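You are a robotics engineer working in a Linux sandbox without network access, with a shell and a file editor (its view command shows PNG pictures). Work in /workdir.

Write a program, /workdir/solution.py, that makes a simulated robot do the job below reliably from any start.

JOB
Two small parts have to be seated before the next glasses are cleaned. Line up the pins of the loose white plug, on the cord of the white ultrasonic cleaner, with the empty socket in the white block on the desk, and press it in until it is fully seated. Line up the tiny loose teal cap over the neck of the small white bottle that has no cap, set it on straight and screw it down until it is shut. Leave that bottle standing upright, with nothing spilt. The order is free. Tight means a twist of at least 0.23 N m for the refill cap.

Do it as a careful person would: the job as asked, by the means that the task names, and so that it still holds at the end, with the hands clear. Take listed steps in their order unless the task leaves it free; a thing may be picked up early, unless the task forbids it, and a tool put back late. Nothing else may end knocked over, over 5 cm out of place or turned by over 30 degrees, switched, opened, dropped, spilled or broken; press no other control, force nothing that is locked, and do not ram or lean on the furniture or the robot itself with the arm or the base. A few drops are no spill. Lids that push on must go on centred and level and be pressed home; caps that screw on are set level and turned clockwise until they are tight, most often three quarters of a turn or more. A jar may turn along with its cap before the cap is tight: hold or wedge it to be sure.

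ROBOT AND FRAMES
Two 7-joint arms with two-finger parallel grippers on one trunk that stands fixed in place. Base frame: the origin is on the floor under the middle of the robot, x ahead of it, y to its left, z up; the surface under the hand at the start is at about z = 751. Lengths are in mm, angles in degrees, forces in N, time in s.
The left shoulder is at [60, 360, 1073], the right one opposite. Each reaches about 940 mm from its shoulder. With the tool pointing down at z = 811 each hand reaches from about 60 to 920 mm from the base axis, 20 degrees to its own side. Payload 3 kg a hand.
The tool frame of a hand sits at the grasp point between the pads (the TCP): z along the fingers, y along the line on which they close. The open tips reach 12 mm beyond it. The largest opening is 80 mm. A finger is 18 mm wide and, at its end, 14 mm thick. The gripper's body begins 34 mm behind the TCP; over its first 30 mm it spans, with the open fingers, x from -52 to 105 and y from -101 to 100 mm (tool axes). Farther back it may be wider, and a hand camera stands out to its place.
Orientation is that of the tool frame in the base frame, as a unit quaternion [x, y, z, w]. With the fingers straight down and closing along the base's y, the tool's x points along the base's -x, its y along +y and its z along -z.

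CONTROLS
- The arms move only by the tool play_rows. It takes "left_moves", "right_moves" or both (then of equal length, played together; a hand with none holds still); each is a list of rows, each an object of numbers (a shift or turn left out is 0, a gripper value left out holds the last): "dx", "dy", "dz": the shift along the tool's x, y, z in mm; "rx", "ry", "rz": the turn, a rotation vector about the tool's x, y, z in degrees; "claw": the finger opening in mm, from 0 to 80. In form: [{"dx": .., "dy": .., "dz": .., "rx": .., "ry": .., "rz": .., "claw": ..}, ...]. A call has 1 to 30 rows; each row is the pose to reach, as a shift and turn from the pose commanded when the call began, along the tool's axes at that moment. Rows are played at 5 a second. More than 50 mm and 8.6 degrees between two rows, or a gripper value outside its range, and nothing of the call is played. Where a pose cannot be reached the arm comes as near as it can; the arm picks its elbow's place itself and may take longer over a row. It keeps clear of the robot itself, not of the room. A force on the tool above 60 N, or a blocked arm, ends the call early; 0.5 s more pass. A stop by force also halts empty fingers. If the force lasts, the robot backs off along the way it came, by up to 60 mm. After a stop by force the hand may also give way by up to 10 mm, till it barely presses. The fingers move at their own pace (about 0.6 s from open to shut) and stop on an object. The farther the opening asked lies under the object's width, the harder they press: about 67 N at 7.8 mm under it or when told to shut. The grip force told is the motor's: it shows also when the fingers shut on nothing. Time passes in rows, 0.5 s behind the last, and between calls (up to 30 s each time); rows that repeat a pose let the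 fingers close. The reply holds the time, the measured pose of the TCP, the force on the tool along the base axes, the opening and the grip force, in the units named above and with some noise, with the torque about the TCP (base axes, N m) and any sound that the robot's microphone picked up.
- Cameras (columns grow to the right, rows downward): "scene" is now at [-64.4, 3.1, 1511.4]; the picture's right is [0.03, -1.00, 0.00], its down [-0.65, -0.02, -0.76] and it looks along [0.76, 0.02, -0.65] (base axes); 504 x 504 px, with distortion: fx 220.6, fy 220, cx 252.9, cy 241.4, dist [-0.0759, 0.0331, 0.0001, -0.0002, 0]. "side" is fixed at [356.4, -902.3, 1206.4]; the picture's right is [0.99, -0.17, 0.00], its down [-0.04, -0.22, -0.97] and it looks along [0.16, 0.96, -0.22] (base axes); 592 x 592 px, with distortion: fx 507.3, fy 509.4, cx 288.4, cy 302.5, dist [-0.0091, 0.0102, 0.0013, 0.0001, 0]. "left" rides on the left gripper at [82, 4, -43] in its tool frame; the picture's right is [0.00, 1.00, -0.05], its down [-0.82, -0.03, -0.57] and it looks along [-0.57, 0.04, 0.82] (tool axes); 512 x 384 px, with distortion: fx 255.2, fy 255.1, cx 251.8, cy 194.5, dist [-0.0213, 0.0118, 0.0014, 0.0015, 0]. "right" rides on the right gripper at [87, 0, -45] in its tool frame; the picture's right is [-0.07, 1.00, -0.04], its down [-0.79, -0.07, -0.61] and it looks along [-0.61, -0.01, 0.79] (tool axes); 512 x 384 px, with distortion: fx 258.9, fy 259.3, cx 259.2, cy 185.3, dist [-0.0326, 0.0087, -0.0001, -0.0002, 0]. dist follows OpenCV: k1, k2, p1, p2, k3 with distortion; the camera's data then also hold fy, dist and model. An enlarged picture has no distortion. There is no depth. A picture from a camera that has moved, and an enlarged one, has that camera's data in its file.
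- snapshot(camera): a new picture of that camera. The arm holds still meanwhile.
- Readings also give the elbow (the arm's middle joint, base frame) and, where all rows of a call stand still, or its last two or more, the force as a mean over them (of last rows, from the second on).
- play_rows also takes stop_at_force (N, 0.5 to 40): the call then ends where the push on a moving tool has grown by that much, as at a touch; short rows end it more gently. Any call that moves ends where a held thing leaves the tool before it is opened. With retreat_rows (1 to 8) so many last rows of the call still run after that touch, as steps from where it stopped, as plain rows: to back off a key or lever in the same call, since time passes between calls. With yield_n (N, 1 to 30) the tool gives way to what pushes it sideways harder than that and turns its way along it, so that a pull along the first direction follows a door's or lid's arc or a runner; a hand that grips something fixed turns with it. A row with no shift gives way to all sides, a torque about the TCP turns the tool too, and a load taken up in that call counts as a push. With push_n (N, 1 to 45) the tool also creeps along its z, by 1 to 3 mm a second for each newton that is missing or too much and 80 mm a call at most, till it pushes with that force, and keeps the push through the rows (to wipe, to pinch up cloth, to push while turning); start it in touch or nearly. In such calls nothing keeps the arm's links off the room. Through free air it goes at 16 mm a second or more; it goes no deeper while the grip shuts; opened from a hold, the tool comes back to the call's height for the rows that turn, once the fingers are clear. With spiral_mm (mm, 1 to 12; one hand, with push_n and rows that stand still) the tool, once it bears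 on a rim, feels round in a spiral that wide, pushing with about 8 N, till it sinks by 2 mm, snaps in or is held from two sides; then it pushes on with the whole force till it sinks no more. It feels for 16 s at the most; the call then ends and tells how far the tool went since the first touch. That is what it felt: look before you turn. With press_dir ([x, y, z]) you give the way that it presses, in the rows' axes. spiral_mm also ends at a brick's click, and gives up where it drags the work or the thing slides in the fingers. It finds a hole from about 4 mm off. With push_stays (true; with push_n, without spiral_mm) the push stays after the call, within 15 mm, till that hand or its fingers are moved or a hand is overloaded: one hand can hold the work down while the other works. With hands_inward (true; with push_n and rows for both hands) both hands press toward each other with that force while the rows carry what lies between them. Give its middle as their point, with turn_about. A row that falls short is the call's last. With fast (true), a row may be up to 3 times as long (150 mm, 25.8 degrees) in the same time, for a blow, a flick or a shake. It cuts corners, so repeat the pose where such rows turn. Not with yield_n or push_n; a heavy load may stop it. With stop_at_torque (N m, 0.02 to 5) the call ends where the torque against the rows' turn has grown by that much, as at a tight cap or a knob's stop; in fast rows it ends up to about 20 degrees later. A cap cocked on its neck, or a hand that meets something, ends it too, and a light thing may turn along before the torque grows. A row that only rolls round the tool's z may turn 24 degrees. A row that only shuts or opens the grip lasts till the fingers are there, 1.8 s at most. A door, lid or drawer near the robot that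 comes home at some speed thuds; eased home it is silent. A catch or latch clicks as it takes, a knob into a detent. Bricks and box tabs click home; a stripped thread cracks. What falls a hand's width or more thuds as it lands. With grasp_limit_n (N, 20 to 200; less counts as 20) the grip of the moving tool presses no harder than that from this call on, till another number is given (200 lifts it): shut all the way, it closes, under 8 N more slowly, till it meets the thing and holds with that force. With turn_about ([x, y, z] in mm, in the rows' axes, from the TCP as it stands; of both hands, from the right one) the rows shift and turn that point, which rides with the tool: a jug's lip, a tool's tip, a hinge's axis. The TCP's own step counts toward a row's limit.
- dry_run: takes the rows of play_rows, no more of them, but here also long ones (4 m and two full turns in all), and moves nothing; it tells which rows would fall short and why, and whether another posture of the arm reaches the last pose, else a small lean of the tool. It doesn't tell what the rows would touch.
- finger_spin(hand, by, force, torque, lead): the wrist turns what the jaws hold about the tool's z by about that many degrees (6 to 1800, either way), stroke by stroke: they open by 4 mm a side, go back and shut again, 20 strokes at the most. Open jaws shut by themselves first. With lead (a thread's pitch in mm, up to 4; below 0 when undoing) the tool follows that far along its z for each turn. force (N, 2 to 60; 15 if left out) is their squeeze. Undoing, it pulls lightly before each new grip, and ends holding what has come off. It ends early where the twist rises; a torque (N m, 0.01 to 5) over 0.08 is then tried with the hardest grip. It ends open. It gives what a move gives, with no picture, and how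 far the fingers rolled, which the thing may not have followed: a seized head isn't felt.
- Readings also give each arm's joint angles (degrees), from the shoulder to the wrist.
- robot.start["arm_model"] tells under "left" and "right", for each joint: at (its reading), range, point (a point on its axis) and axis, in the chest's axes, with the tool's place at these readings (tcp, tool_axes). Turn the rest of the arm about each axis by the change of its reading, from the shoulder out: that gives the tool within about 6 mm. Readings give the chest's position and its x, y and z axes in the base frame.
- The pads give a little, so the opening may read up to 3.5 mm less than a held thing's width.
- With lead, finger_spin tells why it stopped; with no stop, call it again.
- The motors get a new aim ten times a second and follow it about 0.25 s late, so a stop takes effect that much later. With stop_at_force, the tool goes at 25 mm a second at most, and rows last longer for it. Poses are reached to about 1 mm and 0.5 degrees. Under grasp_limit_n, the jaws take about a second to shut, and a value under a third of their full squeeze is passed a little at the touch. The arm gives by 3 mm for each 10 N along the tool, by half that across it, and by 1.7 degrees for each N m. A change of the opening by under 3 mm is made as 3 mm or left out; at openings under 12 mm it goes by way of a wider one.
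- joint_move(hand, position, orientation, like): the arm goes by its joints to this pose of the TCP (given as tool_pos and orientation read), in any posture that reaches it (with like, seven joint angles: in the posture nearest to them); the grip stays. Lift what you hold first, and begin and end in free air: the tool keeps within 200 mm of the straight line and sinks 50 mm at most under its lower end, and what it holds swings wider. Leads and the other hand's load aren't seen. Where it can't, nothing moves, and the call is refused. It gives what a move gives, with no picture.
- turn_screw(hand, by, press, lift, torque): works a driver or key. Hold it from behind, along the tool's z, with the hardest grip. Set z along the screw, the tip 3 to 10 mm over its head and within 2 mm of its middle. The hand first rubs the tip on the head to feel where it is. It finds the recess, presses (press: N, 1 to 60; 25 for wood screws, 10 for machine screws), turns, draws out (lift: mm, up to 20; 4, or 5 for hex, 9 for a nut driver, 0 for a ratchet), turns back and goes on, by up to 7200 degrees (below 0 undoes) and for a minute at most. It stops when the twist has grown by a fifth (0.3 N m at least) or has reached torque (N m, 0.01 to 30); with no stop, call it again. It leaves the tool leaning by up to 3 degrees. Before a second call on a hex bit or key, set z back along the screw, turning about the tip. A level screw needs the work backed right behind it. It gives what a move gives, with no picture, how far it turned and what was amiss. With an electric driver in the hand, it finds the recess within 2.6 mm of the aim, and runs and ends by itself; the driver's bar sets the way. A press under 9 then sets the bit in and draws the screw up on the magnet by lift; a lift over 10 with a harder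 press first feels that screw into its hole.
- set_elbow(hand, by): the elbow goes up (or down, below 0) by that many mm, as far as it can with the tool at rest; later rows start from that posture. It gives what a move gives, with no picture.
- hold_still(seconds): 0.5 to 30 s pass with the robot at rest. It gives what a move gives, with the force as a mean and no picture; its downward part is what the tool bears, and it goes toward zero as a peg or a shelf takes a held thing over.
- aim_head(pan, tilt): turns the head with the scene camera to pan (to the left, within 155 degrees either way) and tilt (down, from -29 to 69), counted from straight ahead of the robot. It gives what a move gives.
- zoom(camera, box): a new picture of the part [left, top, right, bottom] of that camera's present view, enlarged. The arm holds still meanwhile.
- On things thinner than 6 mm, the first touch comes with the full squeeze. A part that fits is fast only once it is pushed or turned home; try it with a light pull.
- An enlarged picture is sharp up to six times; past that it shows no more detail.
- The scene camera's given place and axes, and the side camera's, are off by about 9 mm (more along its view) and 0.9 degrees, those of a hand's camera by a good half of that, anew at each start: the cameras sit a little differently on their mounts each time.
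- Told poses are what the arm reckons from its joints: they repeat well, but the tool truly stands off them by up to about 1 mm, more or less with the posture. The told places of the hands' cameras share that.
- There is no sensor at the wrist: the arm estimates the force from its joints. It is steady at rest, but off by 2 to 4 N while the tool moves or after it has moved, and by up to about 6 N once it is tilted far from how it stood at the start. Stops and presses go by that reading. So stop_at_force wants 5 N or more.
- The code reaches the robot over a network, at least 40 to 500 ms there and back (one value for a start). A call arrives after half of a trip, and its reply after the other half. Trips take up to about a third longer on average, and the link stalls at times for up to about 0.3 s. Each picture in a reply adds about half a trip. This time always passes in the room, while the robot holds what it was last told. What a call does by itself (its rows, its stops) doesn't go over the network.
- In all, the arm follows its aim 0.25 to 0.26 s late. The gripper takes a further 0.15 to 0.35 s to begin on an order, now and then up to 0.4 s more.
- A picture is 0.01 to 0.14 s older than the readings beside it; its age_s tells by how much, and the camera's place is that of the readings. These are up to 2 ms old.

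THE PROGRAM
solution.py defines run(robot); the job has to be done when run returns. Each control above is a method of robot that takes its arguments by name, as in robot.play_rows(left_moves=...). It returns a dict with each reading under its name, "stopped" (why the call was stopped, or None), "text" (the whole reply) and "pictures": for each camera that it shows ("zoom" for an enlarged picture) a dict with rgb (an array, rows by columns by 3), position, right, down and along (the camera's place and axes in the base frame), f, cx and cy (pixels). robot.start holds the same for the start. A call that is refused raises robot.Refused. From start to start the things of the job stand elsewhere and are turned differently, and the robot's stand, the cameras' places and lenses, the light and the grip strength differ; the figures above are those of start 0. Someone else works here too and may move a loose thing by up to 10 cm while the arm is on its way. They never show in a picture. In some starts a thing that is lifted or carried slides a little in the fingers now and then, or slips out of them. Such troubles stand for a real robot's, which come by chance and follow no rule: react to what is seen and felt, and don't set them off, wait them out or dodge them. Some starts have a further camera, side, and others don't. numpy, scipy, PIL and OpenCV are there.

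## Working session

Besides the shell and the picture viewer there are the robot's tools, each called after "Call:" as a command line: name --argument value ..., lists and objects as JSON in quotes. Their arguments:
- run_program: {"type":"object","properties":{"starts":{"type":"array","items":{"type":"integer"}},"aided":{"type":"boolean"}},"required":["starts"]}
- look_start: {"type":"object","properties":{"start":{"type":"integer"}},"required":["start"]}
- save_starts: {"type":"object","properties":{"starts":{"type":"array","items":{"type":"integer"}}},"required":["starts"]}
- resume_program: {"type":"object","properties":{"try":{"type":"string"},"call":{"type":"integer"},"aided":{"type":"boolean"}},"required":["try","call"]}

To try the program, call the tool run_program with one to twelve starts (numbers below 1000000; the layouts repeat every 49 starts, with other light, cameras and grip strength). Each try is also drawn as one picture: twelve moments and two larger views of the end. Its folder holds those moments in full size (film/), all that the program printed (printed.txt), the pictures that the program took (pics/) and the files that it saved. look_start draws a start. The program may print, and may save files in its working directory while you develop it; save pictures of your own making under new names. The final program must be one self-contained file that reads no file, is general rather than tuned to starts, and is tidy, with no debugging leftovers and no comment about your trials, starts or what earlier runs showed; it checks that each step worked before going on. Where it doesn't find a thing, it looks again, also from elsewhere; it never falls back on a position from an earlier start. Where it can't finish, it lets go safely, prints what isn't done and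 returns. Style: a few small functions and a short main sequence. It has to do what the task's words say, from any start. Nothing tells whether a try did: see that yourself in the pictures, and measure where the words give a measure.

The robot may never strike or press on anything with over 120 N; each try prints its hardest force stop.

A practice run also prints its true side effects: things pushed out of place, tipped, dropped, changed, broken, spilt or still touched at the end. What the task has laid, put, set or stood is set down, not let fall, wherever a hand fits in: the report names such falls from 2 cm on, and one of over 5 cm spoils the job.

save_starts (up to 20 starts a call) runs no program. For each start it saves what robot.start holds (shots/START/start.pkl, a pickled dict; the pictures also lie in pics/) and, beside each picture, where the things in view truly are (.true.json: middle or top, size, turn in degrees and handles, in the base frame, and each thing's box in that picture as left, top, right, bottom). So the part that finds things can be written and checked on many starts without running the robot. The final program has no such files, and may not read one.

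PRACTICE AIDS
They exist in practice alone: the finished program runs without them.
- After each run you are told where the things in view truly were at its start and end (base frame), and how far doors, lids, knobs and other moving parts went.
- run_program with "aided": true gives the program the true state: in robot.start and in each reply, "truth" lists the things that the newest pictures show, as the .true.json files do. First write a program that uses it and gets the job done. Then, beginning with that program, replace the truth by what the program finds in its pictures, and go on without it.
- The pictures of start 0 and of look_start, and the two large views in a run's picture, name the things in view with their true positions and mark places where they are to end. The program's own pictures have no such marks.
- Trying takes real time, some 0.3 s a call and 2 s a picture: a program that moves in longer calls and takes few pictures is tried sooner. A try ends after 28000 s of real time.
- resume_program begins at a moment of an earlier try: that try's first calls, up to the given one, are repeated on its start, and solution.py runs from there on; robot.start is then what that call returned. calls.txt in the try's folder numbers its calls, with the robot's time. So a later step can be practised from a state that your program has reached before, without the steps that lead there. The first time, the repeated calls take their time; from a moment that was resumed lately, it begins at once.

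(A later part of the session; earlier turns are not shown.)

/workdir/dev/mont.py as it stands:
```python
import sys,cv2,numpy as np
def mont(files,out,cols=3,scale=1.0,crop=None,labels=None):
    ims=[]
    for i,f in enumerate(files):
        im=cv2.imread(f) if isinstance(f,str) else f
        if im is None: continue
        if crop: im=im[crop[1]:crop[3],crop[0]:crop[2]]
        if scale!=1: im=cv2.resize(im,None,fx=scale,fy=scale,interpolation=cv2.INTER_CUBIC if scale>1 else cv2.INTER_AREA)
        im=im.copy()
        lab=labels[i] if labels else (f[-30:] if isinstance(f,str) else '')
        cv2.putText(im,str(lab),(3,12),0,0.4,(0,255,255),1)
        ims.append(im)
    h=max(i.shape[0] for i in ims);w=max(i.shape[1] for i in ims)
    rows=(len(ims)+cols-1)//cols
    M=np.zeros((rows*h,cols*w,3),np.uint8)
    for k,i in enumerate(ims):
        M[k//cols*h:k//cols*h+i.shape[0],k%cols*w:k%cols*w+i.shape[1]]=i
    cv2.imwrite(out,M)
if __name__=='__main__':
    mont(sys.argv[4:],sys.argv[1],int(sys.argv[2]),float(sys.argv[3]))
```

Call:
run_program --starts '[0]' --aided true

```text
start 0: the program ran to its end; ended at 38 s after 30 calls; force stops 0; side effects: none; picture: runs/008_start0/film.png
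truly, at the start (base frame, mm): ultrasonic cleaner plug middle [597.0, -12.0, 773.0], turned -139.0 degrees; socket middle [845.0, -198.0, 831.0], turned -86.0 degrees; refill bottle middle [306.0, 183.0, 803.0], turned 168.0 degrees; cleaner lid middle [633.0, 183.0, 845.0], turned to -0.0 degrees (shut 0.0, open 98.0); keyboard middle [834.0, 110.0, 1041.0], turned -95.0 degrees; cleaner start button middle [576.0, 119.0, 835.0], slid to -0.0 (shut 0.0, open 2.0); refill cap middle [555.0, 468.0, 852.0], turned -111.0 degrees; ultrasonic cleaner middle [622.0, 183.0, 794.0], turned -86.0 degrees; ultrasonic cleaner cord middle [656.0, 1.0, 804.0]; refill cap middle [455.0, -96.0, 759.0], turned -89.0 degrees
truly, at the end (base frame, mm): ultrasonic cleaner plug middle [597.0, -12.0, 773.0], turned -139.0 degrees; socket middle [845.0, -198.0, 831.0], turned -86.0 degrees; refill bottle middle [306.0, 183.0, 803.0], turned 168.0 degrees; refill cap middle [555.0, 468.0, 852.0], turned -111.0 degrees; measuring jug middle [382.0, 492.0, 824.0], turned -65.0 degrees; ultrasonic cleaner cord middle [656.0, 1.0, 804.0]; refill cap middle [455.0, -96.0, 759.0], turned -89.0 degrees; empty refill bottle middle [555.0, 468.0, 805.0], turned -111.0 degrees; keyboard middle [834.0, 110.0, 1041.0], turned -95.0 degrees
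truly, parts that move: cleaner lid turns from 0 (shut) to 98 (open) degrees: -0 at the start, -0 to -0 on the way, -0 at the end; cleaner start button slides from 0 (shut) to 2 (open) mm: -0 at the start, -0 to -0 on the way, -0 at the end; reading glasses left temple turns from 84 (shut) to 0 (open) degrees: 0 at the start, 0 to 0 on the way, 0 at the end; reading glasses right temple turns from 88 (shut) to 0 (open) degrees: 0 at the start, 0 to 0 on the way, 0 at the end; desk lamp switch slides from 0 (shut) to 2 (open) mm: -0 at the start, -0 to -0 on the way, -0 at the end
refused -53 is not a number from 0 to 592
refused -53 is not a number from 0 to 592
refused -53 is not a number from 0 to 592
refused -53 is not a number from 0 to 592
[ 400.  480. 1200.] [-2.9, -37.2, -12.5, 133.8, -7.4, 82.8, -12.0] 2.0
[ 450. -400. 1230.] [-0.7, -30.0, -4.0, 124.9, -1.9, 85.1, 6.0] 3.8
[ 450. -400. 1230.] [17.6, -31.6, -17.4, 124.5, -9.2, 86.0, -76.7] 6.9
[ 450. -400. 1230.] [38.7, -37.1, -31.9, 124.0, -18.6, 88.7, -157.3] 10.0
[ 450. -400. 1230.] [27.8, -33.7, -24.7, 124.3, -13.4, 87.0, -117.5] 11.9
[ 550. -200. 1050.] [44.9, -4.8, -26.5, 126.8, -2.4, 57.5, -150.1] 14.7
[ 700. -200.  900.] [43.5, 31.3, -31.4, 125.9, -11.5, -11.6, -146.5] 17.2
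[ 700. -200.  900.] [43.9, 31.3, -31.7, 126.1, -11.5, -11.7, -146.4] 18.7
[ 700.  -200.   900.5] [43.9, 31.1, -31.7, 126.1, -11.5, -11.5, -146.4] 19.5
[ 700. -200.  901.] [43.9, 31.1, -31.7, 126.1, -11.5, -11.5, -146.4] 20.2
[ 770. -200.  840.] [40.4, 51.6, -30.5, 110.2, -1.5, -23.4, -147.9] 21.4
[ 650. -200.  920.] [61.8, 32.0, -44.3, 138.4, 4.0, -27.8, -152.8] 23.0
[680. -80. 920.] [35.9, 33.3, -20.9, 121.2, -35.1, -28.8, -147.0] 24.4
[ 550. -100. 1000.] [90.5, 12.8, -64.5, 122.2, 14.6, 52.9, -72.1] 28.3
[ 550. -100. 1000.] [121.7, 25.5, -88.8, 140.0, 27.1, 16.3, 14.2] 31.3
[ 600. -350. 1000.] [131.7, 2.9, -135.0, 138.7, 76.6, 34.8, -111.3] 33.5
[ 550. -150. 1100.] [124.9, 69.9, -102.6, 137.1, 53.8, 40.0, 19.1] 36.1
[ 596.8 -250.5 1133.6] [97.8, 31.2, -100.3, 109.9, 31.3, 78.3, -11.6] 38.1
```

```bash
cd /workdir/runs/008_start0 && ls pics/*.png; python3 ../../dev/mont.py /tmp/a.png 3 1 pics/*zoom.png $(ls pics/*side.png | sed -n '2p;4p')
```

```text
pics/000_left.png
pics/000_right.png
pics/000_scene.png
pics/000_side.png
pics/003_side.png
pics/006_side.png
pics/017_right.png
pics/018_side.png
pics/021_side.png
pics/025_right.png
pics/028_right.png
pics/030_right.png[ WARN:0@0.012] global loadsave.cpp:275 findDecoder imread_('pics/*zoom.png'): can't open/read file: check file path/integrity
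```

View /tmp/a.png

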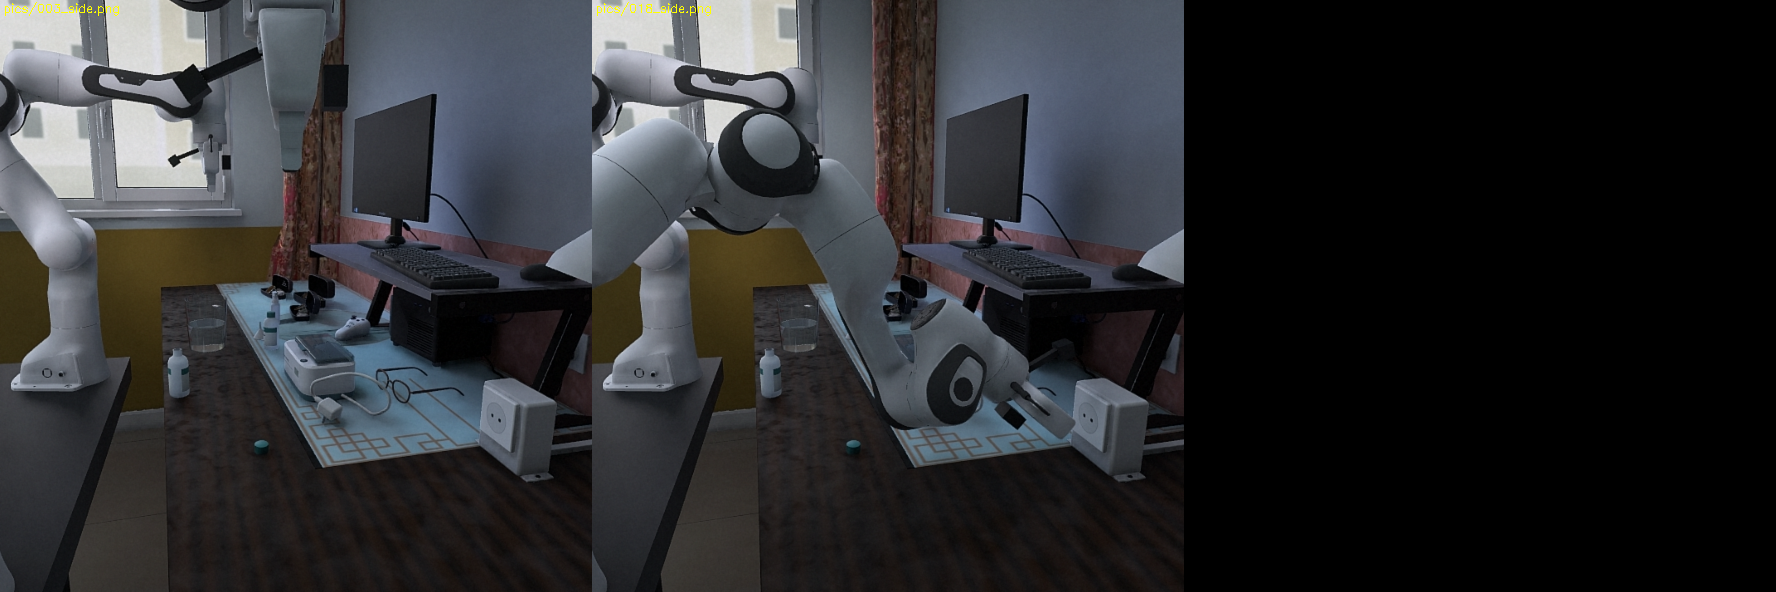

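```bash
cd /workdir && cat > dev/kin0.py <<'E'
import numpy as np, pickle
from scipy.spatial.transform import Rotation as Rot
def skew(a): return np.array([[0,-a[2],a[1]],[a[2],0,-a[0]],[-a[1],a[0],0]])
class Arm:
    def __init__(s,m,chest):
        s.at=np.array(m['at']); s.lo,s.hi=np.array(m['range']).T
        s.pt=np.array(m['point'])+chest; s.ax=np.array(m['axis']); s.ax/=np.linalg.norm(s.ax,axis=1)[:,None]
        s.tcp=np.array(m['tcp'])+chest; s.R=Rot.from_matrix(np.array(m['tool_axes']).T).as_matrix()
        s.K=np.array([skew(a) for a in s.ax]); s.KK=s.K@s.K
    def fk(s,q):
        d=np.radians(q-s.at); Rs=np.eye(3)+np.sin(d)[:,None,None]*s.K+(1-np.cos(d))[:,None,None]*s.KK
        R=np.eye(3);t=np.zeros(3);P=[];A=[]
        for i in range(7):
            p=R@s.pt[i]+t; P.append(p);A.append(R@s.ax[i]); R=R@Rs[i]; t=p-R@s.pt[i]
        return R@s.tcp+t,R@s.R,np.array(P),np.array(A)
    def ik(s,q,p,R,W=np.ones(7)):
        q=q.copy()
        for _ in range(20):
            p0,R0,P,A=s.fk(q)
            e=np.r_[(p-p0)/300,Rot.from_matrix(R@R0.T).as_rotvec()]
            if np.abs(e).max()<1e-4:break
            J=np.r_[np.cross(A,p0-P).T/300,A.T]*W
            q=np.clip(q+W*np.degrees(J.T@np.linalg.solve(J@J.T+1e-4*np.eye(6),e)),s.lo,s.hi)
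        return q
if __name__=='__main__':
    np.set_printoptions(precision=1,suppress=True,linewidth=200)
    st=pickle.load(open('shots/0/start.pkl','rb')); a=Arm(st['arm_model']['right'],np.array([0,0,1073.]))
    log=pickle.load(open('runs/008_start0/log.pkl','rb'))[1:]
    q=np.array(st['right_joint angles'])
    for h,p,R,qm,(pm,Rm),t,el in log:
        p0,R0,_,_=a.fk(q); rv=Rot.from_matrix(R0.T@R).as_rotvec(); q0=q
        for u in np.linspace(0,1,20): q=a.ik(q,p0+(p-p0)*u,R0@Rot.from_rotvec(rv*u).as_matrix())
        qm=np.array(qm)
        print(q,qm,'fk err',a.fk(qm)[0]-pm,'track',pm-p,np.degrees(Rot.from_matrix(Rm@R.T).as_rotvec()))
        q=qm
E
python3 dev/kin0.py
```

```text
[ -0.6 -29.9  -4.  124.8  -2.   85.1   6.1] [ -0.7 -30.   -4.  124.9  -1.9  85.1   6. ] fk err [-0.3 -0.9 -0. ] track [-0.3  0.4 -0.3] [0.1 0.1 0.1]
[ 18.  -31.7 -17.8 124.6  -9.3  85.9 -76.6] [ 17.6 -31.6 -17.4 124.5  -9.2  86.  -76.7] fk err [-0.  -0.1  0.4] track [0.2 0.7 0.2] [-0.1  0.2  0. ]
[  38.   -36.8  -31.5  124.   -18.3   88.6 -157.7] [  38.7  -37.1  -31.9  124.   -18.6   88.7 -157.3] fk err [-0.1 -0.2 -0.2] track [0.2 0.5 0.5] [0. 0. 0.]
[  28.1  -33.8  -24.9  124.4  -13.6   87.  -117.3] [  27.8  -33.7  -24.7  124.3  -13.4   87.  -117.5] fk err [-0.1  0.2  0.1] track [0.3 0.4 0.4] [ 0.  0. -0.]
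[  45.9   -4.7  -27.3  126.7   -2.6   57.5 -150. ] [  44.9   -4.8  -26.5  126.8   -2.4   57.5 -150.1] fk err [-0.4 -0.1 -0.6] track [ 0.1 -1.   1. ] [ 0.1 -0.  -0.1]
[  44.    31.3  -31.4  126.2   -9.1  -11.9 -148.6] [  43.5   31.3  -31.4  125.9  -11.5  -11.6 -146.5] fk err [-0.   0.5  0. ] track [ 0.6 -0.6 -0.3] [ 0.   0.1 -0.1]
[  44.1   31.4  -32.   126.1  -11.3  -11.9 -146.5] [  43.9   31.3  -31.7  126.1  -11.5  -11.7 -146.4] fk err [-0.3  0.4 -0.3] track [-0.4  0.2 -0.2] [ 0.   0.1 -0.1]
[  44.1   31.3  -32.   126.1  -11.4  -11.8 -146.4] [  43.9   31.1  -31.7  126.1  -11.5  -11.5 -146.4] fk err [-0.3  0.2 -0.2] track [-0.2  0.4  0.5] [ 0.   0.1 -0.1]
[  44.2   31.3  -32.   126.1  -11.4  -11.8 -146.4] [  43.9   31.1  -31.7  126.1  -11.5  -11.5 -146.4] fk err [-0.3  0.3 -0.2] track [-0.2  0.3  0. ] [ 0.   0.1 -0.1]
[  41.4   52.3  -32.6  109.9   -5.2  -23.6 -143.4] [  40.4   51.6  -30.5  110.2   -1.5  -23.4 -147.9] fk err [ 0.5 -0.5 -0.4] track [-1.1  0.4  0.9] [ 0.  -0.1 -0.1]
[  60.7   31.4  -42.9  138.4    5.3  -27.8 -154.7] [  61.8   32.   -44.3  138.4    4.   -27.8 -152.8] fk err [0.1 0.3 0.2] track [ 0.1  0.3 -0.4] [-0.1 -0.1 -0.2]
[  34.9   33.2  -19.9  121.3  -35.   -28.7 -147.7] [  35.9   33.3  -20.9  121.2  -35.1  -28.8 -147. ] fk err [-0.1  0.5  0.8] track [0.4 0.6 0.2] [-0.1 -0.1 -0.2]
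[ 90.9  13.2 -65.  122.   15.   53.3 -72.6] [ 90.5  12.8 -64.5 122.2  14.6  52.9 -72.1] fk err [ 0.1 -0.1  0.1] track [-0.2  0.6 -0.2] [ 0.1 -0.2 -0.1]
[ 96.8  -1.8 -69.7 138.3 -45.4  20.9  66.6] [121.7  25.5 -88.8 140.   27.1  16.3  14.2] fk err [-0.4  1.1  0.5] track [ 0.5  0.1 -0.6] [ 0.1  0.2 -0.2]
[ 152.     2.2 -155.1  138.8   75.9   33.7 -110.9] [ 131.7    2.9 -135.   138.7   76.6   34.8 -111.3] fk err [ 0.4 -0.   0.1] track [-0.7  0.7  0.1] [-0.  -0.   0.3]
[ 125.5   67.7 -102.5  137.4   51.6   38.3   20.1] [ 124.9   69.9 -102.6  137.1   53.8   40.    19.1] fk err [-0.3 -0.5  0. ] track [ 0.2 -0.5 -0.5] [-0.  -0.1 -0.4]
[  97.8   31.7 -100.4  110.1   31.8   78.3  -11.6] [  97.8   31.2 -100.3  109.9   31.3   78.3  -11.6] fk err [ 0.5 -0.5  0.5] track [-0.2  0.   0.4] [-0.1  0.2  0.3]
```

```bash
cd /workdir && cat > dev/base1.py <<'E'
import numpy as np, pickle, time
from scipy.spatial.transform import Rotation as Rot
np.set_printoptions(precision=2,suppress=True,linewidth=200)
D=np.diag([-1.,1,-1])
Z=lambda a:Rot.from_euler('z',a,degrees=True).as_matrix()
Y=lambda a:Rot.from_euler('y',a,degrees=True).as_matrix()
X=lambda a:Rot.from_euler('x',a,degrees=True).as_matrix()
class Rig:
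    def __init__(s, robot):
        s.r=robot; s.last=robot.start; s.log=open('log.txt','w')
    def pose(s,h='right'):
        return np.array(s.last[h+'_tool_pos'],float), Rot.from_quat(s.last[h+'_orientation']).as_matrix()
    def do(s,name,**kw):
        s.last=getattr(s.r,name)(**kw); return s.last
    def rows(s,rows,h='right',**kw): return s.do('play_rows',**{h+'_moves':rows},**kw)
    def move(s,h,p,R,claw=None,step=45,**kw):
        p0,R0=s.pose(h); p=np.array(p,float)
        d=R0.T@(p-p0); rv=np.degrees(Rot.from_matrix(R0.T@R).as_rotvec())
        n=max(1,int(np.ceil(max(np.linalg.norm(d)/step,np.linalg.norm(rv)/8))))
        rows=[]
        for i in range(1,n+1):
            row=dict(zip(('dx','dy','dz','rx','ry','rz'),map(float,np.r_[d,rv]*i/n)))
            if claw is not None: row['claw']=claw
            rows.append(row)
        return s.rows(rows,h,**kw)
    def settle(s,h,p,R,tol=.25,n=8):
        es=[]
        for i in range(n):
            e=np.linalg.norm(s.pose(h)[0]-p); es.append(round(float(e),2))
            if e<tol: break
            s.move(h,p,R)
        print('  settle',es,file=s.log,flush=True)
    def show(s,tag,names=('refill cap','refill bottle'),h='right'):
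        o=s.last;T=tr(o)
        f=lambda n:(T[n]['centre'],T[n]['yaw'],T[n]['tilt']) if n in T else None
        extra=[l[:230] for l in o['text'].split('\n') if not l.startswith(('left_','right_','chest','head','time','right joints','left joints'))]
        print(tag,o['time'],o[h+'_tool_pos'],'F',o[h+'_wrist_force'],'T',o[h+'_ft_torque'],'gap',o[h+'_finger_gap'],o[h+'_grasp_force'],'q7',o[h+'_joint angles'][6],*[f(n) for n in names],extra or '',file=s.log,flush=True)
def tr(o):
    T={}
    for t in o['truth']:
        if t['name']=='refill cap' and t['centre'][1]>400: continue
        T[t['name']]=t
    return T
def proj(c,P):
    d=np.array(P,float)-c['position']
    z=d@c['along']
    return np.array([c['cx']+c['f']*(d@c['right'])/z,c['cy']+c['f']*(d@c['down'])/z]),z
def zoom(robot,cam,c,P,half):
    u,z=proj(c,P); r=half*c['f']/z; H,W=c['rgb'].shape[:2]
    return robot.zoom(camera=cam,box=[max(0,int(u[0]-r)),max(0,int(u[1]-r)),min(W,int(u[0]+r)),min(H,int(u[1]+r))])
E
cp dev/base1.py solution.py; cat >> solution.py <<'E'
def run(robot):
    g=Rig(robot); T=tr(robot.start); sd=robot.start['pictures']['side']
    B=np.array(T['refill bottle']['centre']); C=np.array(T['refill cap']['centre'])
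    g.move('left',[400,480,1200],D)
    g.move('right',C+[0,0,160],D,claw=50)
    g.move('right',C+[0,0,8],D,step=20); g.settle('right',C+[0,0,8],D)
    g.rows([{'claw':0}],grasp_limit_n=30); g.show('grip')
    g.move('right',C+[0,0,160],D)
    g.move('right',B+[0,0,110],D)
    top=B+[0,0,52+16]
    g.move('right',top+[0,0,14],D,step=15)
    c=robot.snapshot(camera='right')['pictures']['right']; zoom(robot,'right',c,top-[0,0,8],30)
    ok=None
    for off in [(-2.5,0),(-2,0),(-1.5,0),(-1,0),(-.5,0),(0,0),(.5,0),(1,0),(1.5,0),(2,0),(0,-2),(0,-1.5),(0,-1),(0,-.5),(0,.5),(0,1),(0,1.5),(0,2)]:
        p=top+[off[0],off[1],2.5]
        g.move('right',p,D); g.settle('right',p,D)
        g.rows([{'dz':1.0*i} for i in range(1,16)],stop_at_force=5); g.show('probe %s'%(off,))
        if g.pose()[0][2]<top[2]-1.5: ok=g.pose()[0]
        q=g.pose()[0]; g.move('right',[q[0],q[1],top[2]+5],D,step=5)
    if ok is None: return
    p=np.r_[ok[:2],top[2]+2.5]; g.move('right',p,D); g.settle('right',p,D)
    g.rows([{'dz':1.0*i} for i in range(1,16)],stop_at_force=5); g.show('final')
    if g.pose()[0][2]>top[2]-1.5: return
    c=robot.snapshot(camera='right')['pictures']['right']; zoom(robot,'right',c,top-[0,0,18],30)
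    for k in range(8):
        g.do('finger_spin',hand='right',by=90,force=20,torque=0.3,lead=3); g.show('spin')
    c=robot.snapshot(camera='right')['pictures']['right']; zoom(robot,'right',c,top-[0,0,18],30)
    g.rows([{'claw':50}]); g.rows([{'dz':-20},{'dz':-50}]); g.show('up')
    zoom(robot,'side',sd,top+[0,0,50],140)
E
```

```text
(no output)
```

Call:
run_program --starts '[17]' --aided true

```text
start 17: the program ran to its end; ended at 196 s after 214 calls; force stops 0; side effects: refill/cap is still touched; picture: runs/009_start17/film.png
truly, at the start (base frame, mm): ultrasonic cleaner plug middle [700.0, 9.0, 763.0], turned 101.0 degrees; socket middle [919.0, -172.0, 820.0], turned -91.0 degrees; refill bottle middle [505.0, 48.0, 792.0], turned 152.0 degrees; refill cap middle [536.0, -66.0, 748.0], turned -110.0 degrees; cleaner start button middle [676.0, 166.0, 824.0], slid to -0.0 (shut 0.0, open 2.0); cleaner lid middle [738.0, 226.0, 834.0], turned to -0.0 degrees (shut 0.0, open 98.0); ultrasonic cleaner cord middle [760.0, -5.0, 772.0]
truly, at the end (base frame, mm): ultrasonic cleaner plug middle [700.0, 9.0, 763.0], turned 101.0 degrees; socket middle [919.0, -172.0, 820.0], turned -91.0 degrees; refill bottle middle [504.0, 49.0, 792.0], turned 153.0 degrees; refill cap middle [505.0, 50.0, 857.0], turned -108.0 degrees; cleaner start button middle [676.0, 166.0, 824.0], slid to -0.0 (shut 0.0, open 2.0); ultrasonic cleaner cord middle [760.0, -5.0, 772.0]; ultrasonic cleaner middle [727.0, 226.0, 783.0], turned -91.0 degrees; cleaner lid middle [738.0, 226.0, 834.0], turned to -0.0 degrees (shut 0.0, open 98.0); reading glasses middle [876.0, 125.0, 762.0], turned -83.0 degrees; top pedestal drawer middle [600.0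, -173.0, 495.0], slid to 0.0 (shut 0.0, open 455.0); measuring jug middle [502.0, 658.0, 813.0], turned -38.0 degrees; refill cap middle [666.0, 534.0, 841.0], turned -137.0 degrees
truly, parts that move: cleaner start button slides from 0 (shut) to 2 (open) mm: -0 at the start, -0 to -0 on the way, -0 at the end; cleaner lid turns from 0 (shut) to 98 (open) degrees: -0 at the start, -0 to -0 on the way, -0 at the end; top pedestal drawer slides from 0 (shut) to 455 (open) mm: 0 at the start, 0 to 0 on the way, 0 at the end; middle pedestal drawer slides from 0 (shut) to 455 (open) mm: 0 at the start, 0 to 0 on the way, 0 at the end
```

```bash
cd /workdir/runs/009_start17 && sed 's/(right hand): the force on the tool changed.*//' log.txt | cut -c1-560; python3 ../../dev/mont.py /tmp/a.png 4 0.8 pics/*zoom.png
```

```text
  settle [0.66, 0.41, 0.41, 0.92, 0.95, 0.91, 0.42, 0.9]
grip 14.2 [536.0, -65.9, 756.0] F [0.9, -0.9, -0.7] T [0.03, 0.08, -0.12] gap 24.2 29.3 q7 40.2 ([536.0, -66.0, 748.0], -110.0, 0) ([504.0, 49.0, 792.0], 152.0, 0) 
  settle [0.95, 1.3, 0.67, 0.54, 0.57, 0.46, 0.52, 1.14]
probe (-2.5, 0) 26.8 [503.3, 47.3, 859.9] F [-2.5, -0.4, 0.4] T [0.13, -0.2, -0.13] gap 24.2 29.0 q7 49.4 ([503.0, 47.0, 852.0], -110.0, 0) ([504.0, 49.0, 792.0], 152.0, 0) ["stopped in row 5 
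  settle [1.1, 0.75, 0.94, 0.59, 0.46, 1.12, 0.94, 0.79]
probe (-2, 0) 36.8 [502.9, 48.0, 859.9] F [-0.8, 1.0, -0.2] T [-0.07, -0.04, -0.18] gap 24.2 29.3 q7 49.5 ([503.0, 48.0, 852.0], -110.0, 0) ([504.0, 49.0, 792.0], 152.0, 0) ["stopped in row 7 
  settle [0.42, 0.45, 0.37, 1.32, 0.68, 0.7, 1.08, 0.54]
probe (-1.5, 0) 46.8 [503.5, 48.3, 859.9] F [-0.8, -0.2, -2.0] T [0.02, 0.01, -0.07] gap 24.5 29.5 q7 49.4 ([503.0, 48.0, 852.0], -110.0, 0) ([504.0, 49.0, 792.0], 152.0, 0) ["stopped in row 7 
  settle [0.57, 0.54, 1.26, 0.44, 0.32, 0.55, 0.68, 0.44]
probe (-1, 0) 56.6 [504.3, 48.3, 859.9] F [-1.1, -1.3, -0.5] T [0.21, -0.37, -0.29] gap 24.5 29.8 q7 49.3 ([504.0, 48.0, 852.0], -110.0, 0) ([504.0, 49.0, 792.0], 152.0, 0) ["stopped in row 6 
  settle [0.6, 0.68, 0.83, 1.22, 0.9, 1.45, 0.93, 0.88]
probe (-0.5, 0) 66.8 [504.6, 49.1, 859.7] F [-0.7, 0.8, 0.0] T [-0.12, -0.18, -0.19] gap 24.2 29.4 q7 49.4 ([504.0, 49.0, 852.0], -109.0, 0) ([504.0, 49.0, 792.0], 152.0, 0) ["stopped in row 7 
  settle [1.49, 0.87, 0.51, 0.77, 1.07, 0.61, 0.57, 1.06]
probe (0, 0) 76.8 [505.1, 48.4, 859.8] F [0.4, 0.2, -0.4] T [0.06, 0.14, -0.13] gap 24.2 28.7 q7 49.3 ([505.0, 48.0, 852.0], -109.0, 0) ([504.0, 49.0, 792.0], 152.0, 0) ["stopped in row 7 
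  settle [1.04, 1.28, 0.65, 0.51, 0.51, 0.28, 0.36, 0.36]
probe (0.5, 0) 86.8 [504.8, 49.2, 859.7] F [0.5, 0.7, -1.2] T [-0.06, 0.0, -0.16] gap 24.2 29.0 q7 49.3 ([505.0, 49.0, 852.0], -109.0, 0) ([504.0, 49.0, 792.0], 152.0, 0) ["stopped in row 7 
  settle [0.8, 0.28, 0.3, 0.3, 0.37, 1.28, 0.51, 0.62]
probe (1, 0) 96.8 [506.0, 47.7, 859.8] F [-0.2, 0.1, -0.1] T [0.09, -0.09, -0.07] gap 24.2 28.7 q7 49.1 ([506.0, 47.0, 852.0], -109.0, 0) ([504.0, 49.0, 792.0], 152.0, 0) ["stopped in row 6 
  settle [0.64, 0.65, 1.12, 0.83, 0.82, 0.54, 0.83, 0.81]
probe (1.5, 0) 106.6 [506.9, 47.5, 859.8] F [0.5, 0.7, -0.5] T [-0.13, 0.07, -0.21] gap 24.2 29.4 q7 49.0 ([507.0, 47.0, 852.0], -109.0, 0) ([504.0, 49.0, 792.0], 152.0, 0) ["stopped in row 6 
  settle [0.54, 0.33, 0.37, 1.12, 0.71, 0.63, 0.75, 1.04]
probe (2, 0) 116.5 [507.2, 48.2, 859.7] F [-0.7, 1.6, -0.6] T [-0.07, -0.07, -0.31] gap 24.2 29.2 q7 49.0 ([507.0, 48.0, 852.0], -109.0, 0) ([504.0, 49.0, 792.0], 152.0, 0) ["stopped in row 5 
  settle [0.44, 0.78, 1.53, 0.95, 0.94, 1.07, 0.84, 0.67]
probe (0, -2) 126.5 [505.2, 46.1, 859.9] F [-1.1, 0.9, 0.2] T [-0.15, -0.23, -0.08] gap 24.2 28.3 q7 49.0 ([505.0, 46.0, 852.0], -108.0, 0) ([504.0, 49.0, 792.0], 153.0, 0) ["stopped in row 7 
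  settle [1.01, 0.91, 1.34, 1.6, 1.19, 0.77, 0.81, 0.47]
probe (0, -1.5) 136.5 [504.6, 47.1, 859.7] F [-0.3, 1.2, -0.1] T [0.03, -0.23, -0.14] gap 24.2 28.9 q7 49.1 ([504.0, 47.0, 852.0], -108.0, 0) ([504.0, 49.0, 792.0], 153.0, 0) ["stopped in row 7 
  settle [0.32, 0.33, 0.33, 0.41, 0.47, 0.51, 0.3, 0.24]
probe (0, -1) 145.6 [505.7, 46.8, 860.0] F [-0.2, 1.1, 1.2] T [0.07, -0.01, -0.13] gap 24.2 29.0 q7 48.9 ([506.0, 47.0, 852.0], -108.0, 0) ([504.0, 49.0, 792.0], 153.0, 0) ["stopped in row 6 
  settle [0.59, 0.49, 0.52, 0.52, 1.07, 0.67, 0.57, 0.63]
probe (0, -0.5) 155.2 [504.9, 47.2, 859.8] F [-0.4, -0.5, 1.1] T [0.08, 0.08, -0.11] gap 24.2 28.7 q7 49.0 ([505.0, 47.0, 852.0], -108.0, 0) ([504.0, 49.0, 792.0], 153.0, 0) ["stopped in row 6 
  settle [0.71, 0.58, 0.5, 0.73, 1.14, 0.86, 0.83, 0.83]
probe (0, 0.5) 164.9 [504.9, 48.9, 859.6] F [0.7, 1.2, 0.2] T [-0.05, 0.02, -0.19] gap 24.2 28.8 q7 49.1 ([505.0, 49.0, 852.0], -108.0, 0) ([504.0, 49.0, 792.0], 153.0, 0) ["stopped in row 6 
  settle [0.42, 0.75, 0.62, 0.9, 0.49, 0.46, 0.95, 0.83]
probe (0, 1) 174.7 [505.3, 49.3, 859.7] F [0.0, -1.6, -1.1] T [0.23, -0.17, -0.13] gap 24.2 29.0 q7 49.1 ([505.0, 49.0, 852.0], -108.0, 0) ([504.0, 49.0, 792.0], 153.0, 0) ["stopped in row 6 
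  settle [0.91, 0.47, 0.41, 1.06, 1.23, 0.54, 0.79, 0.68]
probe (0, 1.5) 184.7 [504.6, 49.6, 859.7] F [1.5, 0.2, -0.8] T [0.07, 0.03, -0.08] gap 24.2 28.9 q7 49.2 ([504.0, 49.0, 852.0], -108.0, 0) ([504.0, 49.0, 792.0], 153.0, 0) ["stopped in row 7 
  settle [0.88, 0.51, 0.44, 0.99, 0.54, 0.58, 1.45, 0.94]
probe (0, 2) 194.5 [505.0, 50.5, 859.7] F [-3.4, 0.0, -1.4] T [0.0, -0.41, -0.05] gap 24.2 28.9 q7 49.2 ([505.0, 50.0, 852.0], -108.0, 0) ([504.0, 49.0, 792.0], 153.0, 0) ["stopped in row 6 
```

View /tmp/a.png

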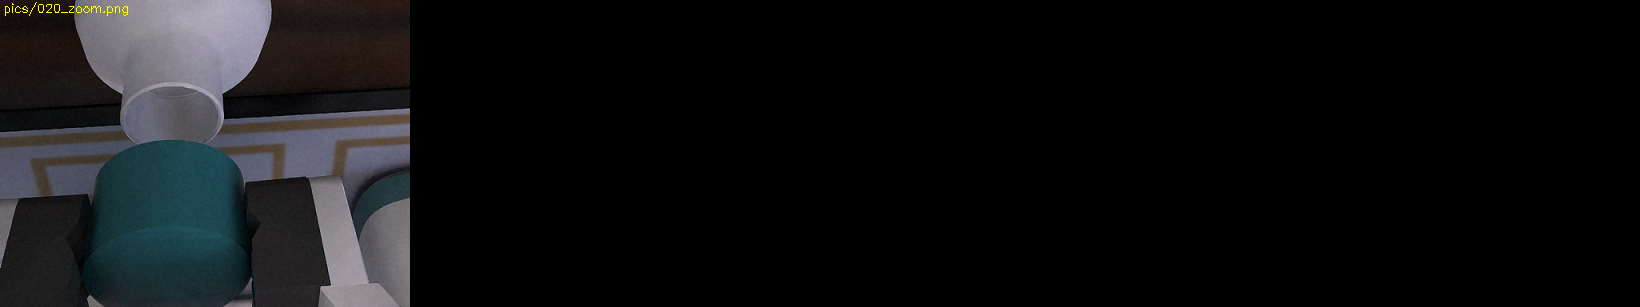

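```bash
cd /workdir && grep -n "164.9\|66.8" runs/009_start17/calls.txt; cp dev/base1.py solution.py; cat >> solution.py <<'E'
def run(robot):
    g=Rig(robot); g.show('start')
    p=g.pose()[0]
    c=robot.snapshot(camera='right')['pictures']['right']; zoom(robot,'right',c,p-[0,0,15],25)
    for f in (3,6,12,20):
        g.rows([{}]*6,push_n=f); g.show('push %d'%f)
    if g.pose()[0][2]>p[2]-1.5:
        g.rows([{}]*6,push_n=10,spiral_mm=3); g.show('spiral')
    zoom(robot,'right',c,p-[0,0,15],25)
    if g.pose()[0][2]>p[2]-1.5: return
    for k in range(8):
        g.do('finger_spin',hand='right',by=90,force=20,torque=0.3,lead=3); g.show('spin')
    zoom(robot,'right',c,p-[0,0,15],25)
    g.rows([{'claw':50}]); g.rows([{'dz':-20},{'dz':-50}]); g.show('up')
E
```

```text
71:71 66.8 s play_rows
180:180 164.9 s play_rows
```

Call:
resume_program --try "009_start17" --call 71 --aided true

```text
start 17: the program ran to its end; ended at 91 s after 8 calls; force stops 0; side effects: refill/cap is still touched; picture: runs/010_start17/film.png
truly, at the start (base frame, mm): ultrasonic cleaner plug middle [700.0, 9.0, 763.0], turned 101.0 degrees; socket middle [919.0, -172.0, 820.0], turned -91.0 degrees; refill bottle middle [505.0, 48.0, 792.0], turned 152.0 degrees; refill cap middle [536.0, -66.0, 748.0], turned -110.0 degrees; cleaner start button middle [676.0, 166.0, 824.0], slid to -0.0 (shut 0.0, open 2.0); cleaner lid middle [738.0, 226.0, 834.0], turned to -0.0 degrees (shut 0.0, open 98.0); ultrasonic cleaner cord middle [760.0, -5.0, 772.0]
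truly, at the end (base frame, mm): ultrasonic cleaner plug middle [700.0, 9.0, 763.0], turned 101.0 degrees; socket middle [919.0, -172.0, 820.0], turned -91.0 degrees; refill bottle middle [502.0, 49.0, 792.0], turned 152.0 degrees; refill cap middle [507.0, 48.0, 851.0], turned -107.0 degrees; cleaner start button middle [676.0, 166.0, 824.0], slid to -0.0 (shut 0.0, open 2.0); ultrasonic cleaner cord middle [760.0, -5.0, 772.0]; ultrasonic cleaner middle [727.0, 226.0, 783.0], turned -91.0 degrees; cleaner lid middle [738.0, 226.0, 834.0], turned to -0.0 degrees (shut 0.0, open 98.0); reading glasses middle [876.0, 125.0, 762.0], turned -83.0 degrees; top pedestal drawer middle [600.0, -173.0, 495.0], slid to 0.0 (shut 0.0, open 455.0); measuring jug middle [502.0, 658.0, 813.0], turned -38.0 degrees; refill cap middle [666.0, 534.0, 841.0], turned -137.0 degrees
truly, parts that move: cleaner start button slides from 0 (shut) to 2 (open) mm: -0 at the start, -0 to -0 on the way, -0 at the end; cleaner lid turns from 0 (shut) to 98 (open) degrees: -0 at the start, -0 to -0 on the way, -0 at the end; top pedestal drawer slides from 0 (shut) to 455 (open) mm: 0 at the start, 0 to 0 on the way, 0 at the end; middle pedestal drawer slides from 0 (shut) to 455 (open) mm: 0 at the start, 0 to 0 on the way, 0 at the end
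```

```bash
cd /workdir/runs/$(ls /workdir/runs | tail -1) && pwd && cut -c1-660 log.txt; python3 ../../dev/mont.py /tmp/a.png 3 1 pics/*zoom.png
```

```text
/workdir/runs/010_start17
start 66.8 [504.7, 49.1, 859.8] F [-0.7, 0.8, 0.0] T [-0.12, -0.18, -0.19] gap 24.2 29.4 q7 49.4 ([504.0, 49.0, 852.0], -109.0, 0) ([504.0, 49.0, 792.0], 152.0, 0) ["stopped in row 7 (right hand): the force on the tool changed by as much as was asked; the commanded pose now lies on the row's line, as far along as the tool got"]
push 3 68.8 [504.6, 48.5, 859.8] F [0.4, 1.6, 2.2] T [0.08, 0.05, -0.23] gap 24.2 29.5 q7 49.3 ([504.0, 48.0, 852.0], -109.0, 0) ([504.0, 48.0, 792.0], 152.0, 0) 
push 6 70.6 [504.9, 49.0, 859.7] F [-0.2, 0.4, 5.9] T [-0.11, 0.19, -0.18] gap 24.2 29.5 q7 49.4 ([505.0, 49.0, 852.0], -109.0, 0) ([504.0, 49.0, 792.0], 152.0, 0) 
push 12 72.4 [505.0, 49.2, 859.5] F [0.7, 0.9, 10.9] T [-0.17, 0.15, -0.18] gap 24.2 29.0 q7 49.5 ([505.0, 49.0, 852.0], -109.0, 2) ([504.0, 49.0, 792.0], 152.0, 0) 
push 20 74.2 [506.6, 50.2, 858.9] F [1.6, 1.1, 17.2] T [-0.16, 0.12, -0.14] gap 24.2 29.0 q7 49.7 ([507.0, 50.0, 851.0], -107.0, 5) ([504.0, 49.0, 792.0], 152.0, 0) 
spiral 91.0 [506.9, 48.7, 858.6] F [0.9, 1.8, 8.4] T [0.12, -0.13, -0.22] gap 24.2 29.5 q7 48.0 ([507.0, 48.0, 852.0], -107.0, 6) ([502.0, 49.0, 792.0], 152.0, 0) ['the right tool went since the first touch: [0.2, -1.5, -0.3]']
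```

View /tmp/a.png

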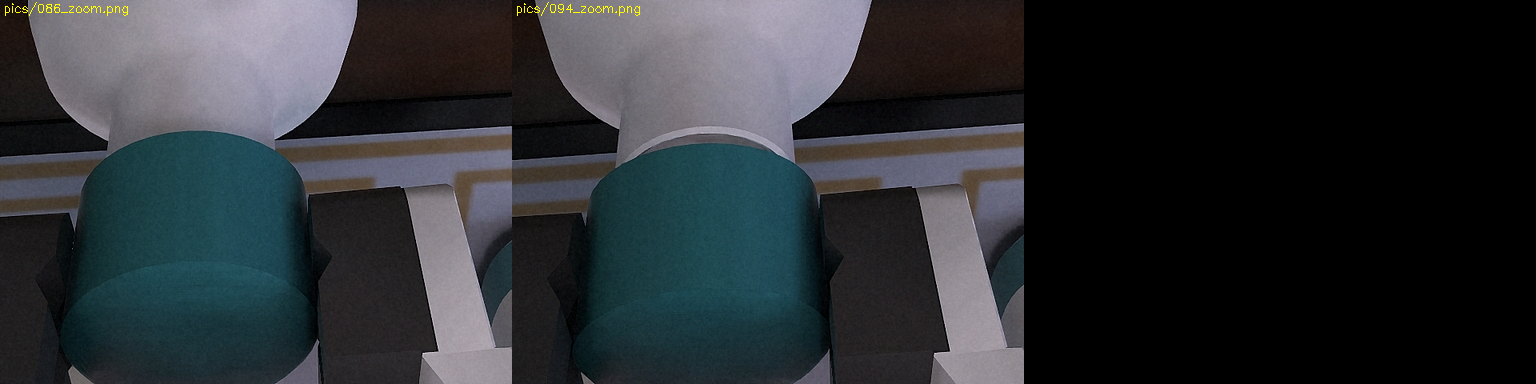

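```bash
cd /workdir && sed -n 14,20p runs/009_start17/calls.txt; cp dev/base1.py solution.py; cat >> solution.py <<'E'
def run(robot):
    g=Rig(robot); T=tr(robot.start)
    B=np.array(T['refill bottle']['centre']); C=np.array(T['refill cap']['centre'])
    g.move('left',[400,480,1200],D)
    g.move('right',C+[0,0,160],D,claw=50)
    for k in range(6):
        g.rows([{'dz':-5}]); a=g.pose()[0]; g.rows([{'dz':i} for i in range(1,6)],stop_at_force=5); print(a,g.pose()[0],file=g.log)
    for k in range(4):
        g.rows([{}]); print('nil',g.pose()[0],file=g.log)
    for k in range(10):
        g.rows([{'dx':0.2}]); print('dx',g.pose()[0],file=g.log)
    for k in range(10):
        g.rows([{'dz':0.3}]); print('dz',g.pose()[0],file=g.log)
    g.move('right',C+[0,0,8],D,step=20)
    g.rows([{'claw':0}],grasp_limit_n=50); g.show('grip')
    g.move('right',C+[0,0,160],D)
    g.move('right',B+[0,0,110],D)
    M=B+[0,0,52]
    def at(off,th,**k):
        R=Y(th)@D; g.move('right',M+off-R@[0,0,15.5],R,**k); g.show('at %s %s'%(off,th))
    c=robot.snapshot(camera='right')['pictures']['right']; tip=g.pose()[0]-[0,0,15]
    at([2,0,8],12,step=15)
    at([2,0,0],12,step=2,stop_at_force=5); zoom(robot,'right',c,tip,25)
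    at([-2,0,0],12,step=1); zoom(robot,'right',c,tip,25)
    at([-2,0,-1],6,step=.5,stop_at_force=5)
    at([-1,0,-2],0,step=.5,stop_at_force=5); zoom(robot,'right',c,tip,25)
    at([0,0,-14],0,step=1,stop_at_force=5); zoom(robot,'right',c,tip,25)
    if g.pose()[0][2]>M[2]+13.5: return
    for k in range(8):
        g.do('finger_spin',hand='right',by=90,force=20,torque=0.3,lead=3); g.show('spin')
    zoom(robot,'right',c,tip,25)
    g.rows([{'claw':50}]); g.rows([{'dz':-20},{'dz':-50}]); g.show('up')
E
```

```text
14 16.8 s play_rows
15 17.8 s play_rows
16 17.9 s snapshot
17 18.0 s zoom
18 18.8 s play_rows
19 19.6 s play_rows
20 20.4 s play_rows
```

Call:
run_program --starts '[17]' --aided true

```text
start 17: the program ran to its end; ended at 197 s after 64 calls; force stops 0; side effects: none; picture: runs/011_start17/film.png
truly, at the start (base frame, mm): ultrasonic cleaner plug middle [700.0, 9.0, 763.0], turned 101.0 degrees; socket middle [919.0, -172.0, 820.0], turned -91.0 degrees; refill bottle middle [505.0, 48.0, 792.0], turned 152.0 degrees; refill cap middle [536.0, -66.0, 748.0], turned -110.0 degrees; cleaner start button middle [676.0, 166.0, 824.0], slid to -0.0 (shut 0.0, open 2.0); cleaner lid middle [738.0, 226.0, 834.0], turned to -0.0 degrees (shut 0.0, open 98.0); ultrasonic cleaner cord middle [760.0, -5.0, 772.0]
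truly, at the end (base frame, mm): ultrasonic cleaner plug middle [700.0, 9.0, 763.0], turned 101.0 degrees; socket middle [919.0, -172.0, 820.0], turned -91.0 degrees; refill bottle middle [503.0, 47.0, 792.0], turned 67.0 degrees; refill cap middle [503.0, 47.0, 842.0], turned -107.0 degrees; cleaner start button middle [676.0, 166.0, 824.0], slid to -0.0 (shut 0.0, open 2.0); ultrasonic cleaner cord middle [760.0, -5.0, 772.0]; cleaner lid middle [738.0, 226.0, 834.0], turned to -0.0 degrees (shut 0.0, open 98.0); ultrasonic cleaner middle [727.0, 226.0, 783.0], turned -91.0 degrees; reading glasses middle [876.0, 125.0, 762.0], turned -83.0 degrees; measuring jug middle [502.0, 658.0, 813.0], turned -38.0 degrees; keyboard middle [916.0, 139.0, 1030.0], turned -90.0 degrees; refill cap middle [666.0, 534.0, 841.0], turned -137.0 degrees
truly, parts that move: cleaner start button slides from 0 (shut) to 2 (open) mm: -0 at the start, -0 to -0 on the way, -0 at the end; cleaner lid turns from 0 (shut) to 98 (open) degrees: -0 at the start, -0 to -0 on the way, -0 at the end; top pedestal drawer slides from 0 (shut) to 455 (open) mm: 0 at the start, 0 to 0 on the way, 0 at the end; middle pedestal drawer slides from 0 (shut) to 455 (open) mm: 0 at the start, 0 to 0 on the way, 0 at the end
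```

```bash
cd /workdir/runs/$(ls /workdir/runs | tail -1) && pwd && sed 's/(right hand): the force on the tool changed.*//' log.txt | cut -c1-560; python3 ../../dev/mont.py /tmp/a.png 5 0.7 pics/*zoom.png
```

```text
/workdir/runs/011_start17
[535.6 -65.8 913.5] [535.7 -66.  908.1]
[535.9 -65.8 912.5] [535.7 -65.7 908.3]
[535.6 -65.7 912.8] [535.7 -65.7 907.7]
[535.6 -65.8 913. ] [535.6 -65.8 907.7]
[535.5 -65.8 912.7] [535.5 -66.  908.2]
[535.6 -65.9 912.8] [535.6 -66.  907.8]
nil [535.7 -66.  908. ]
nil [535.7 -66.  908. ]
nil [535.7 -66.  908. ]
nil [535.7 -66.  908. ]
dx [535.7 -66.  908. ]
dx [535.7 -66.  908. ]
dx [535.7 -66.  908. ]
dx [535.7 -66.  908. ]
dx [534.6 -65.7 908. ]
dx [534.6 -65.7 908.1]
dx [534.6 -65.8 908.1]
dx [534.6 -65.7 908.1]
dx [534.6 -65.8 908.1]
dx [533.6 -65.6 907.8]
dz [533.7 -65.6 907.8]
dz [533.7 -65.6 907.8]
dz [533.7 -65.6 906.9]
dz [533.7 -65.6 907. ]
dz [533.7 -65.6 907. ]
dz [533.7 -65.6 905.8]
dz [533.7 -65.6 905.9]
dz [533.7 -65.6 905.9]
dz [533.8 -65.5 905.9]
dz [533.9 -65.6 904.9]
grip 41.2 [536.5, -66.2, 756.2] F [0.1, -1.5, -0.9] T [0.12, -0.05, -0.23] gap 24.0 49.5 q7 40.1 ([536.0, -66.0, 748.0], -110.0, 0) ([504.0, 48.0, 792.0], 152.0, 0) 
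at [2, 0, 8] 12 45.1 [509.7, 48.4, 867.7] F [1.7, 1.0, 0.4] T [-0.07, 0.17, -0.22] gap 24.0 50.0 q7 40.9 ([507.0, 48.0, 860.0], -110.0, 12) ([504.0, 48.0, 792.0], 152.0, 0) 
at [2, 0, 0] 12 46.7 [510.3, 48.2, 859.5] F [2.0, 0.1, 1.0] T [-0.04, 0.23, -0.1] gap 24.0 50.3 q7 41.0 ([508.0, 48.0, 851.0], -110.0, 12) ([504.0, 48.0, 792.0], 152.0, 0) 
at [-2, 0, 0] 12 48.4 [506.7, 48.0, 859.0] F [4.9, 0.6, 1.1] T [-0.13, 0.43, -0.12] gap 24.0 49.7 q7 41.9 ([505.0, 48.0, 851.0], -110.0, 12) ([503.0, 48.0, 793.0], 152.0, 1) 
at [-2, 0, -1] 6 50.1 [504.6, 47.9, 859.3] F [2.6, 0.1, 1.4] T [0.2, 0.23, -0.06] gap 24.0 49.9 q7 44.6 ([503.0, 48.0, 851.0], -110.0, 6) ([503.0, 48.0, 793.0], 152.0, 1) 
at [-1, 0, -2] 0 51.6 [504.4, 48.2, 859.0] F [0.0, 1.3, -0.4] T [-0.04, 0.09, -0.04] gap 24.2 50.1 q7 47.7 ([504.0, 48.0, 851.0], -110.0, 2) ([503.0, 48.0, 792.0], 153.0, 0) ["stopped in row 4 
at [0, 0, -14] 0 54.3 [505.5, 48.2, 852.7] F [-0.1, 0.1, 0.9] T [0.05, 0.01, -0.21] gap 24.0 50.1 q7 48.5 ([505.0, 48.0, 844.0], -110.0, 0) ([505.0, 48.0, 793.0], 153.0, 0) ["stopped in row 10 
spin 62.0 [504.8, 48.1, 852.3] F [-0.8, 0.2, 0.5] T [-0.12, -0.14, -0.02] gap 38.4 0.0 q7 118.9 ([505.0, 49.0, 844.0], 160.0, 0) ([505.0, 49.0, 792.0], 107.0, 0) ['fingers rolled: 90.0', 'strokes: 2']
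spin 84.0 [504.8, 47.4, 851.5] F [-0.8, 0.1, -1.7] T [0.06, -0.23, -0.24] gap 38.4 0.0 q7 93.0 ([506.0, 47.0, 844.0], 71.0, 0) ([506.0, 47.0, 792.0], 49.0, 0) ['fingers rolled: 90.0', 'strokes: 2']
spin 98.4 [505.0, 46.9, 851.1] F [1.3, -0.6, -1.1] T [0.08, 0.1, -0.08] gap 38.4 0.0 q7 119.0 ([504.0, 47.0, 843.0], -19.0, 0) ([504.0, 47.0, 792.0], -11.0, 0) ['fingers rolled: 90.0', 'strokes: 2']
spin 120.4 [504.5, 46.6, 850.8] F [-0.3, -1.0, -0.7] T [0.03, 0.09, -0.19] gap 38.4 0.0 q7 92.7 ([504.0, 49.0, 843.0], -108.0, 0) ([504.0, 49.0, 792.0], -59.0, 0) ['fingers rolled: 90.0', 'strokes: 2']
spin 135.1 [504.1, 46.7, 850.5] F [0.3, 0.9, -0.6] T [-0.12, 0.17, -0.14] gap 38.4 0.0 q7 118.8 ([504.0, 47.0, 843.0], 162.0, 0) ([504.0, 47.0, 792.0], -120.0, 0) ['fingers rolled: 90.0', 'strokes: 2']
spin 157.5 [503.9, 45.9, 850.1] F [1.5, -1.1, 0.5] T [0.27, 0.19, -0.21] gap 38.4 0.0 q7 92.6 ([504.0, 47.0, 843.0], 72.0, 0) ([504.0, 47.0, 792.0], 180.0, 0) ['fingers rolled: 90.0', 'strokes: 2']
spin 171.9 [503.4, 46.0, 849.9] F [-2.2, -0.1, 0.2] T [0.16, -0.44, -0.14] gap 38.4 0.1 q7 118.9 ([504.0, 46.0, 842.0], -18.0, 0) ([504.0, 46.0, 792.0], 120.0, 0) ['fingers rolled: 90.0', 'strokes: 2']
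spin 194.2 [503.1, 46.3, 849.3] F [0.6, -0.1, -1.7] T [0.06, 0.07, -0.22] gap 38.4 0.1 q7 93.4 ([503.0, 47.0, 842.0], -107.0, 0) ([503.0, 47.0, 792.0], 67.0, 0) ['fingers rolled: 90.0', 'strokes: 2']
up 196.5 [502.7, 45.6, 898.8] F [0.1, 0.7, -1.3] T [-0.15, -0.11, -0.2] gap 50.4 0.0 q7 95.3 ([503.0, 47.0, 842.0], -107.0, 0) ([503.0, 47.0, 792.0], 67.0, 0) 
```

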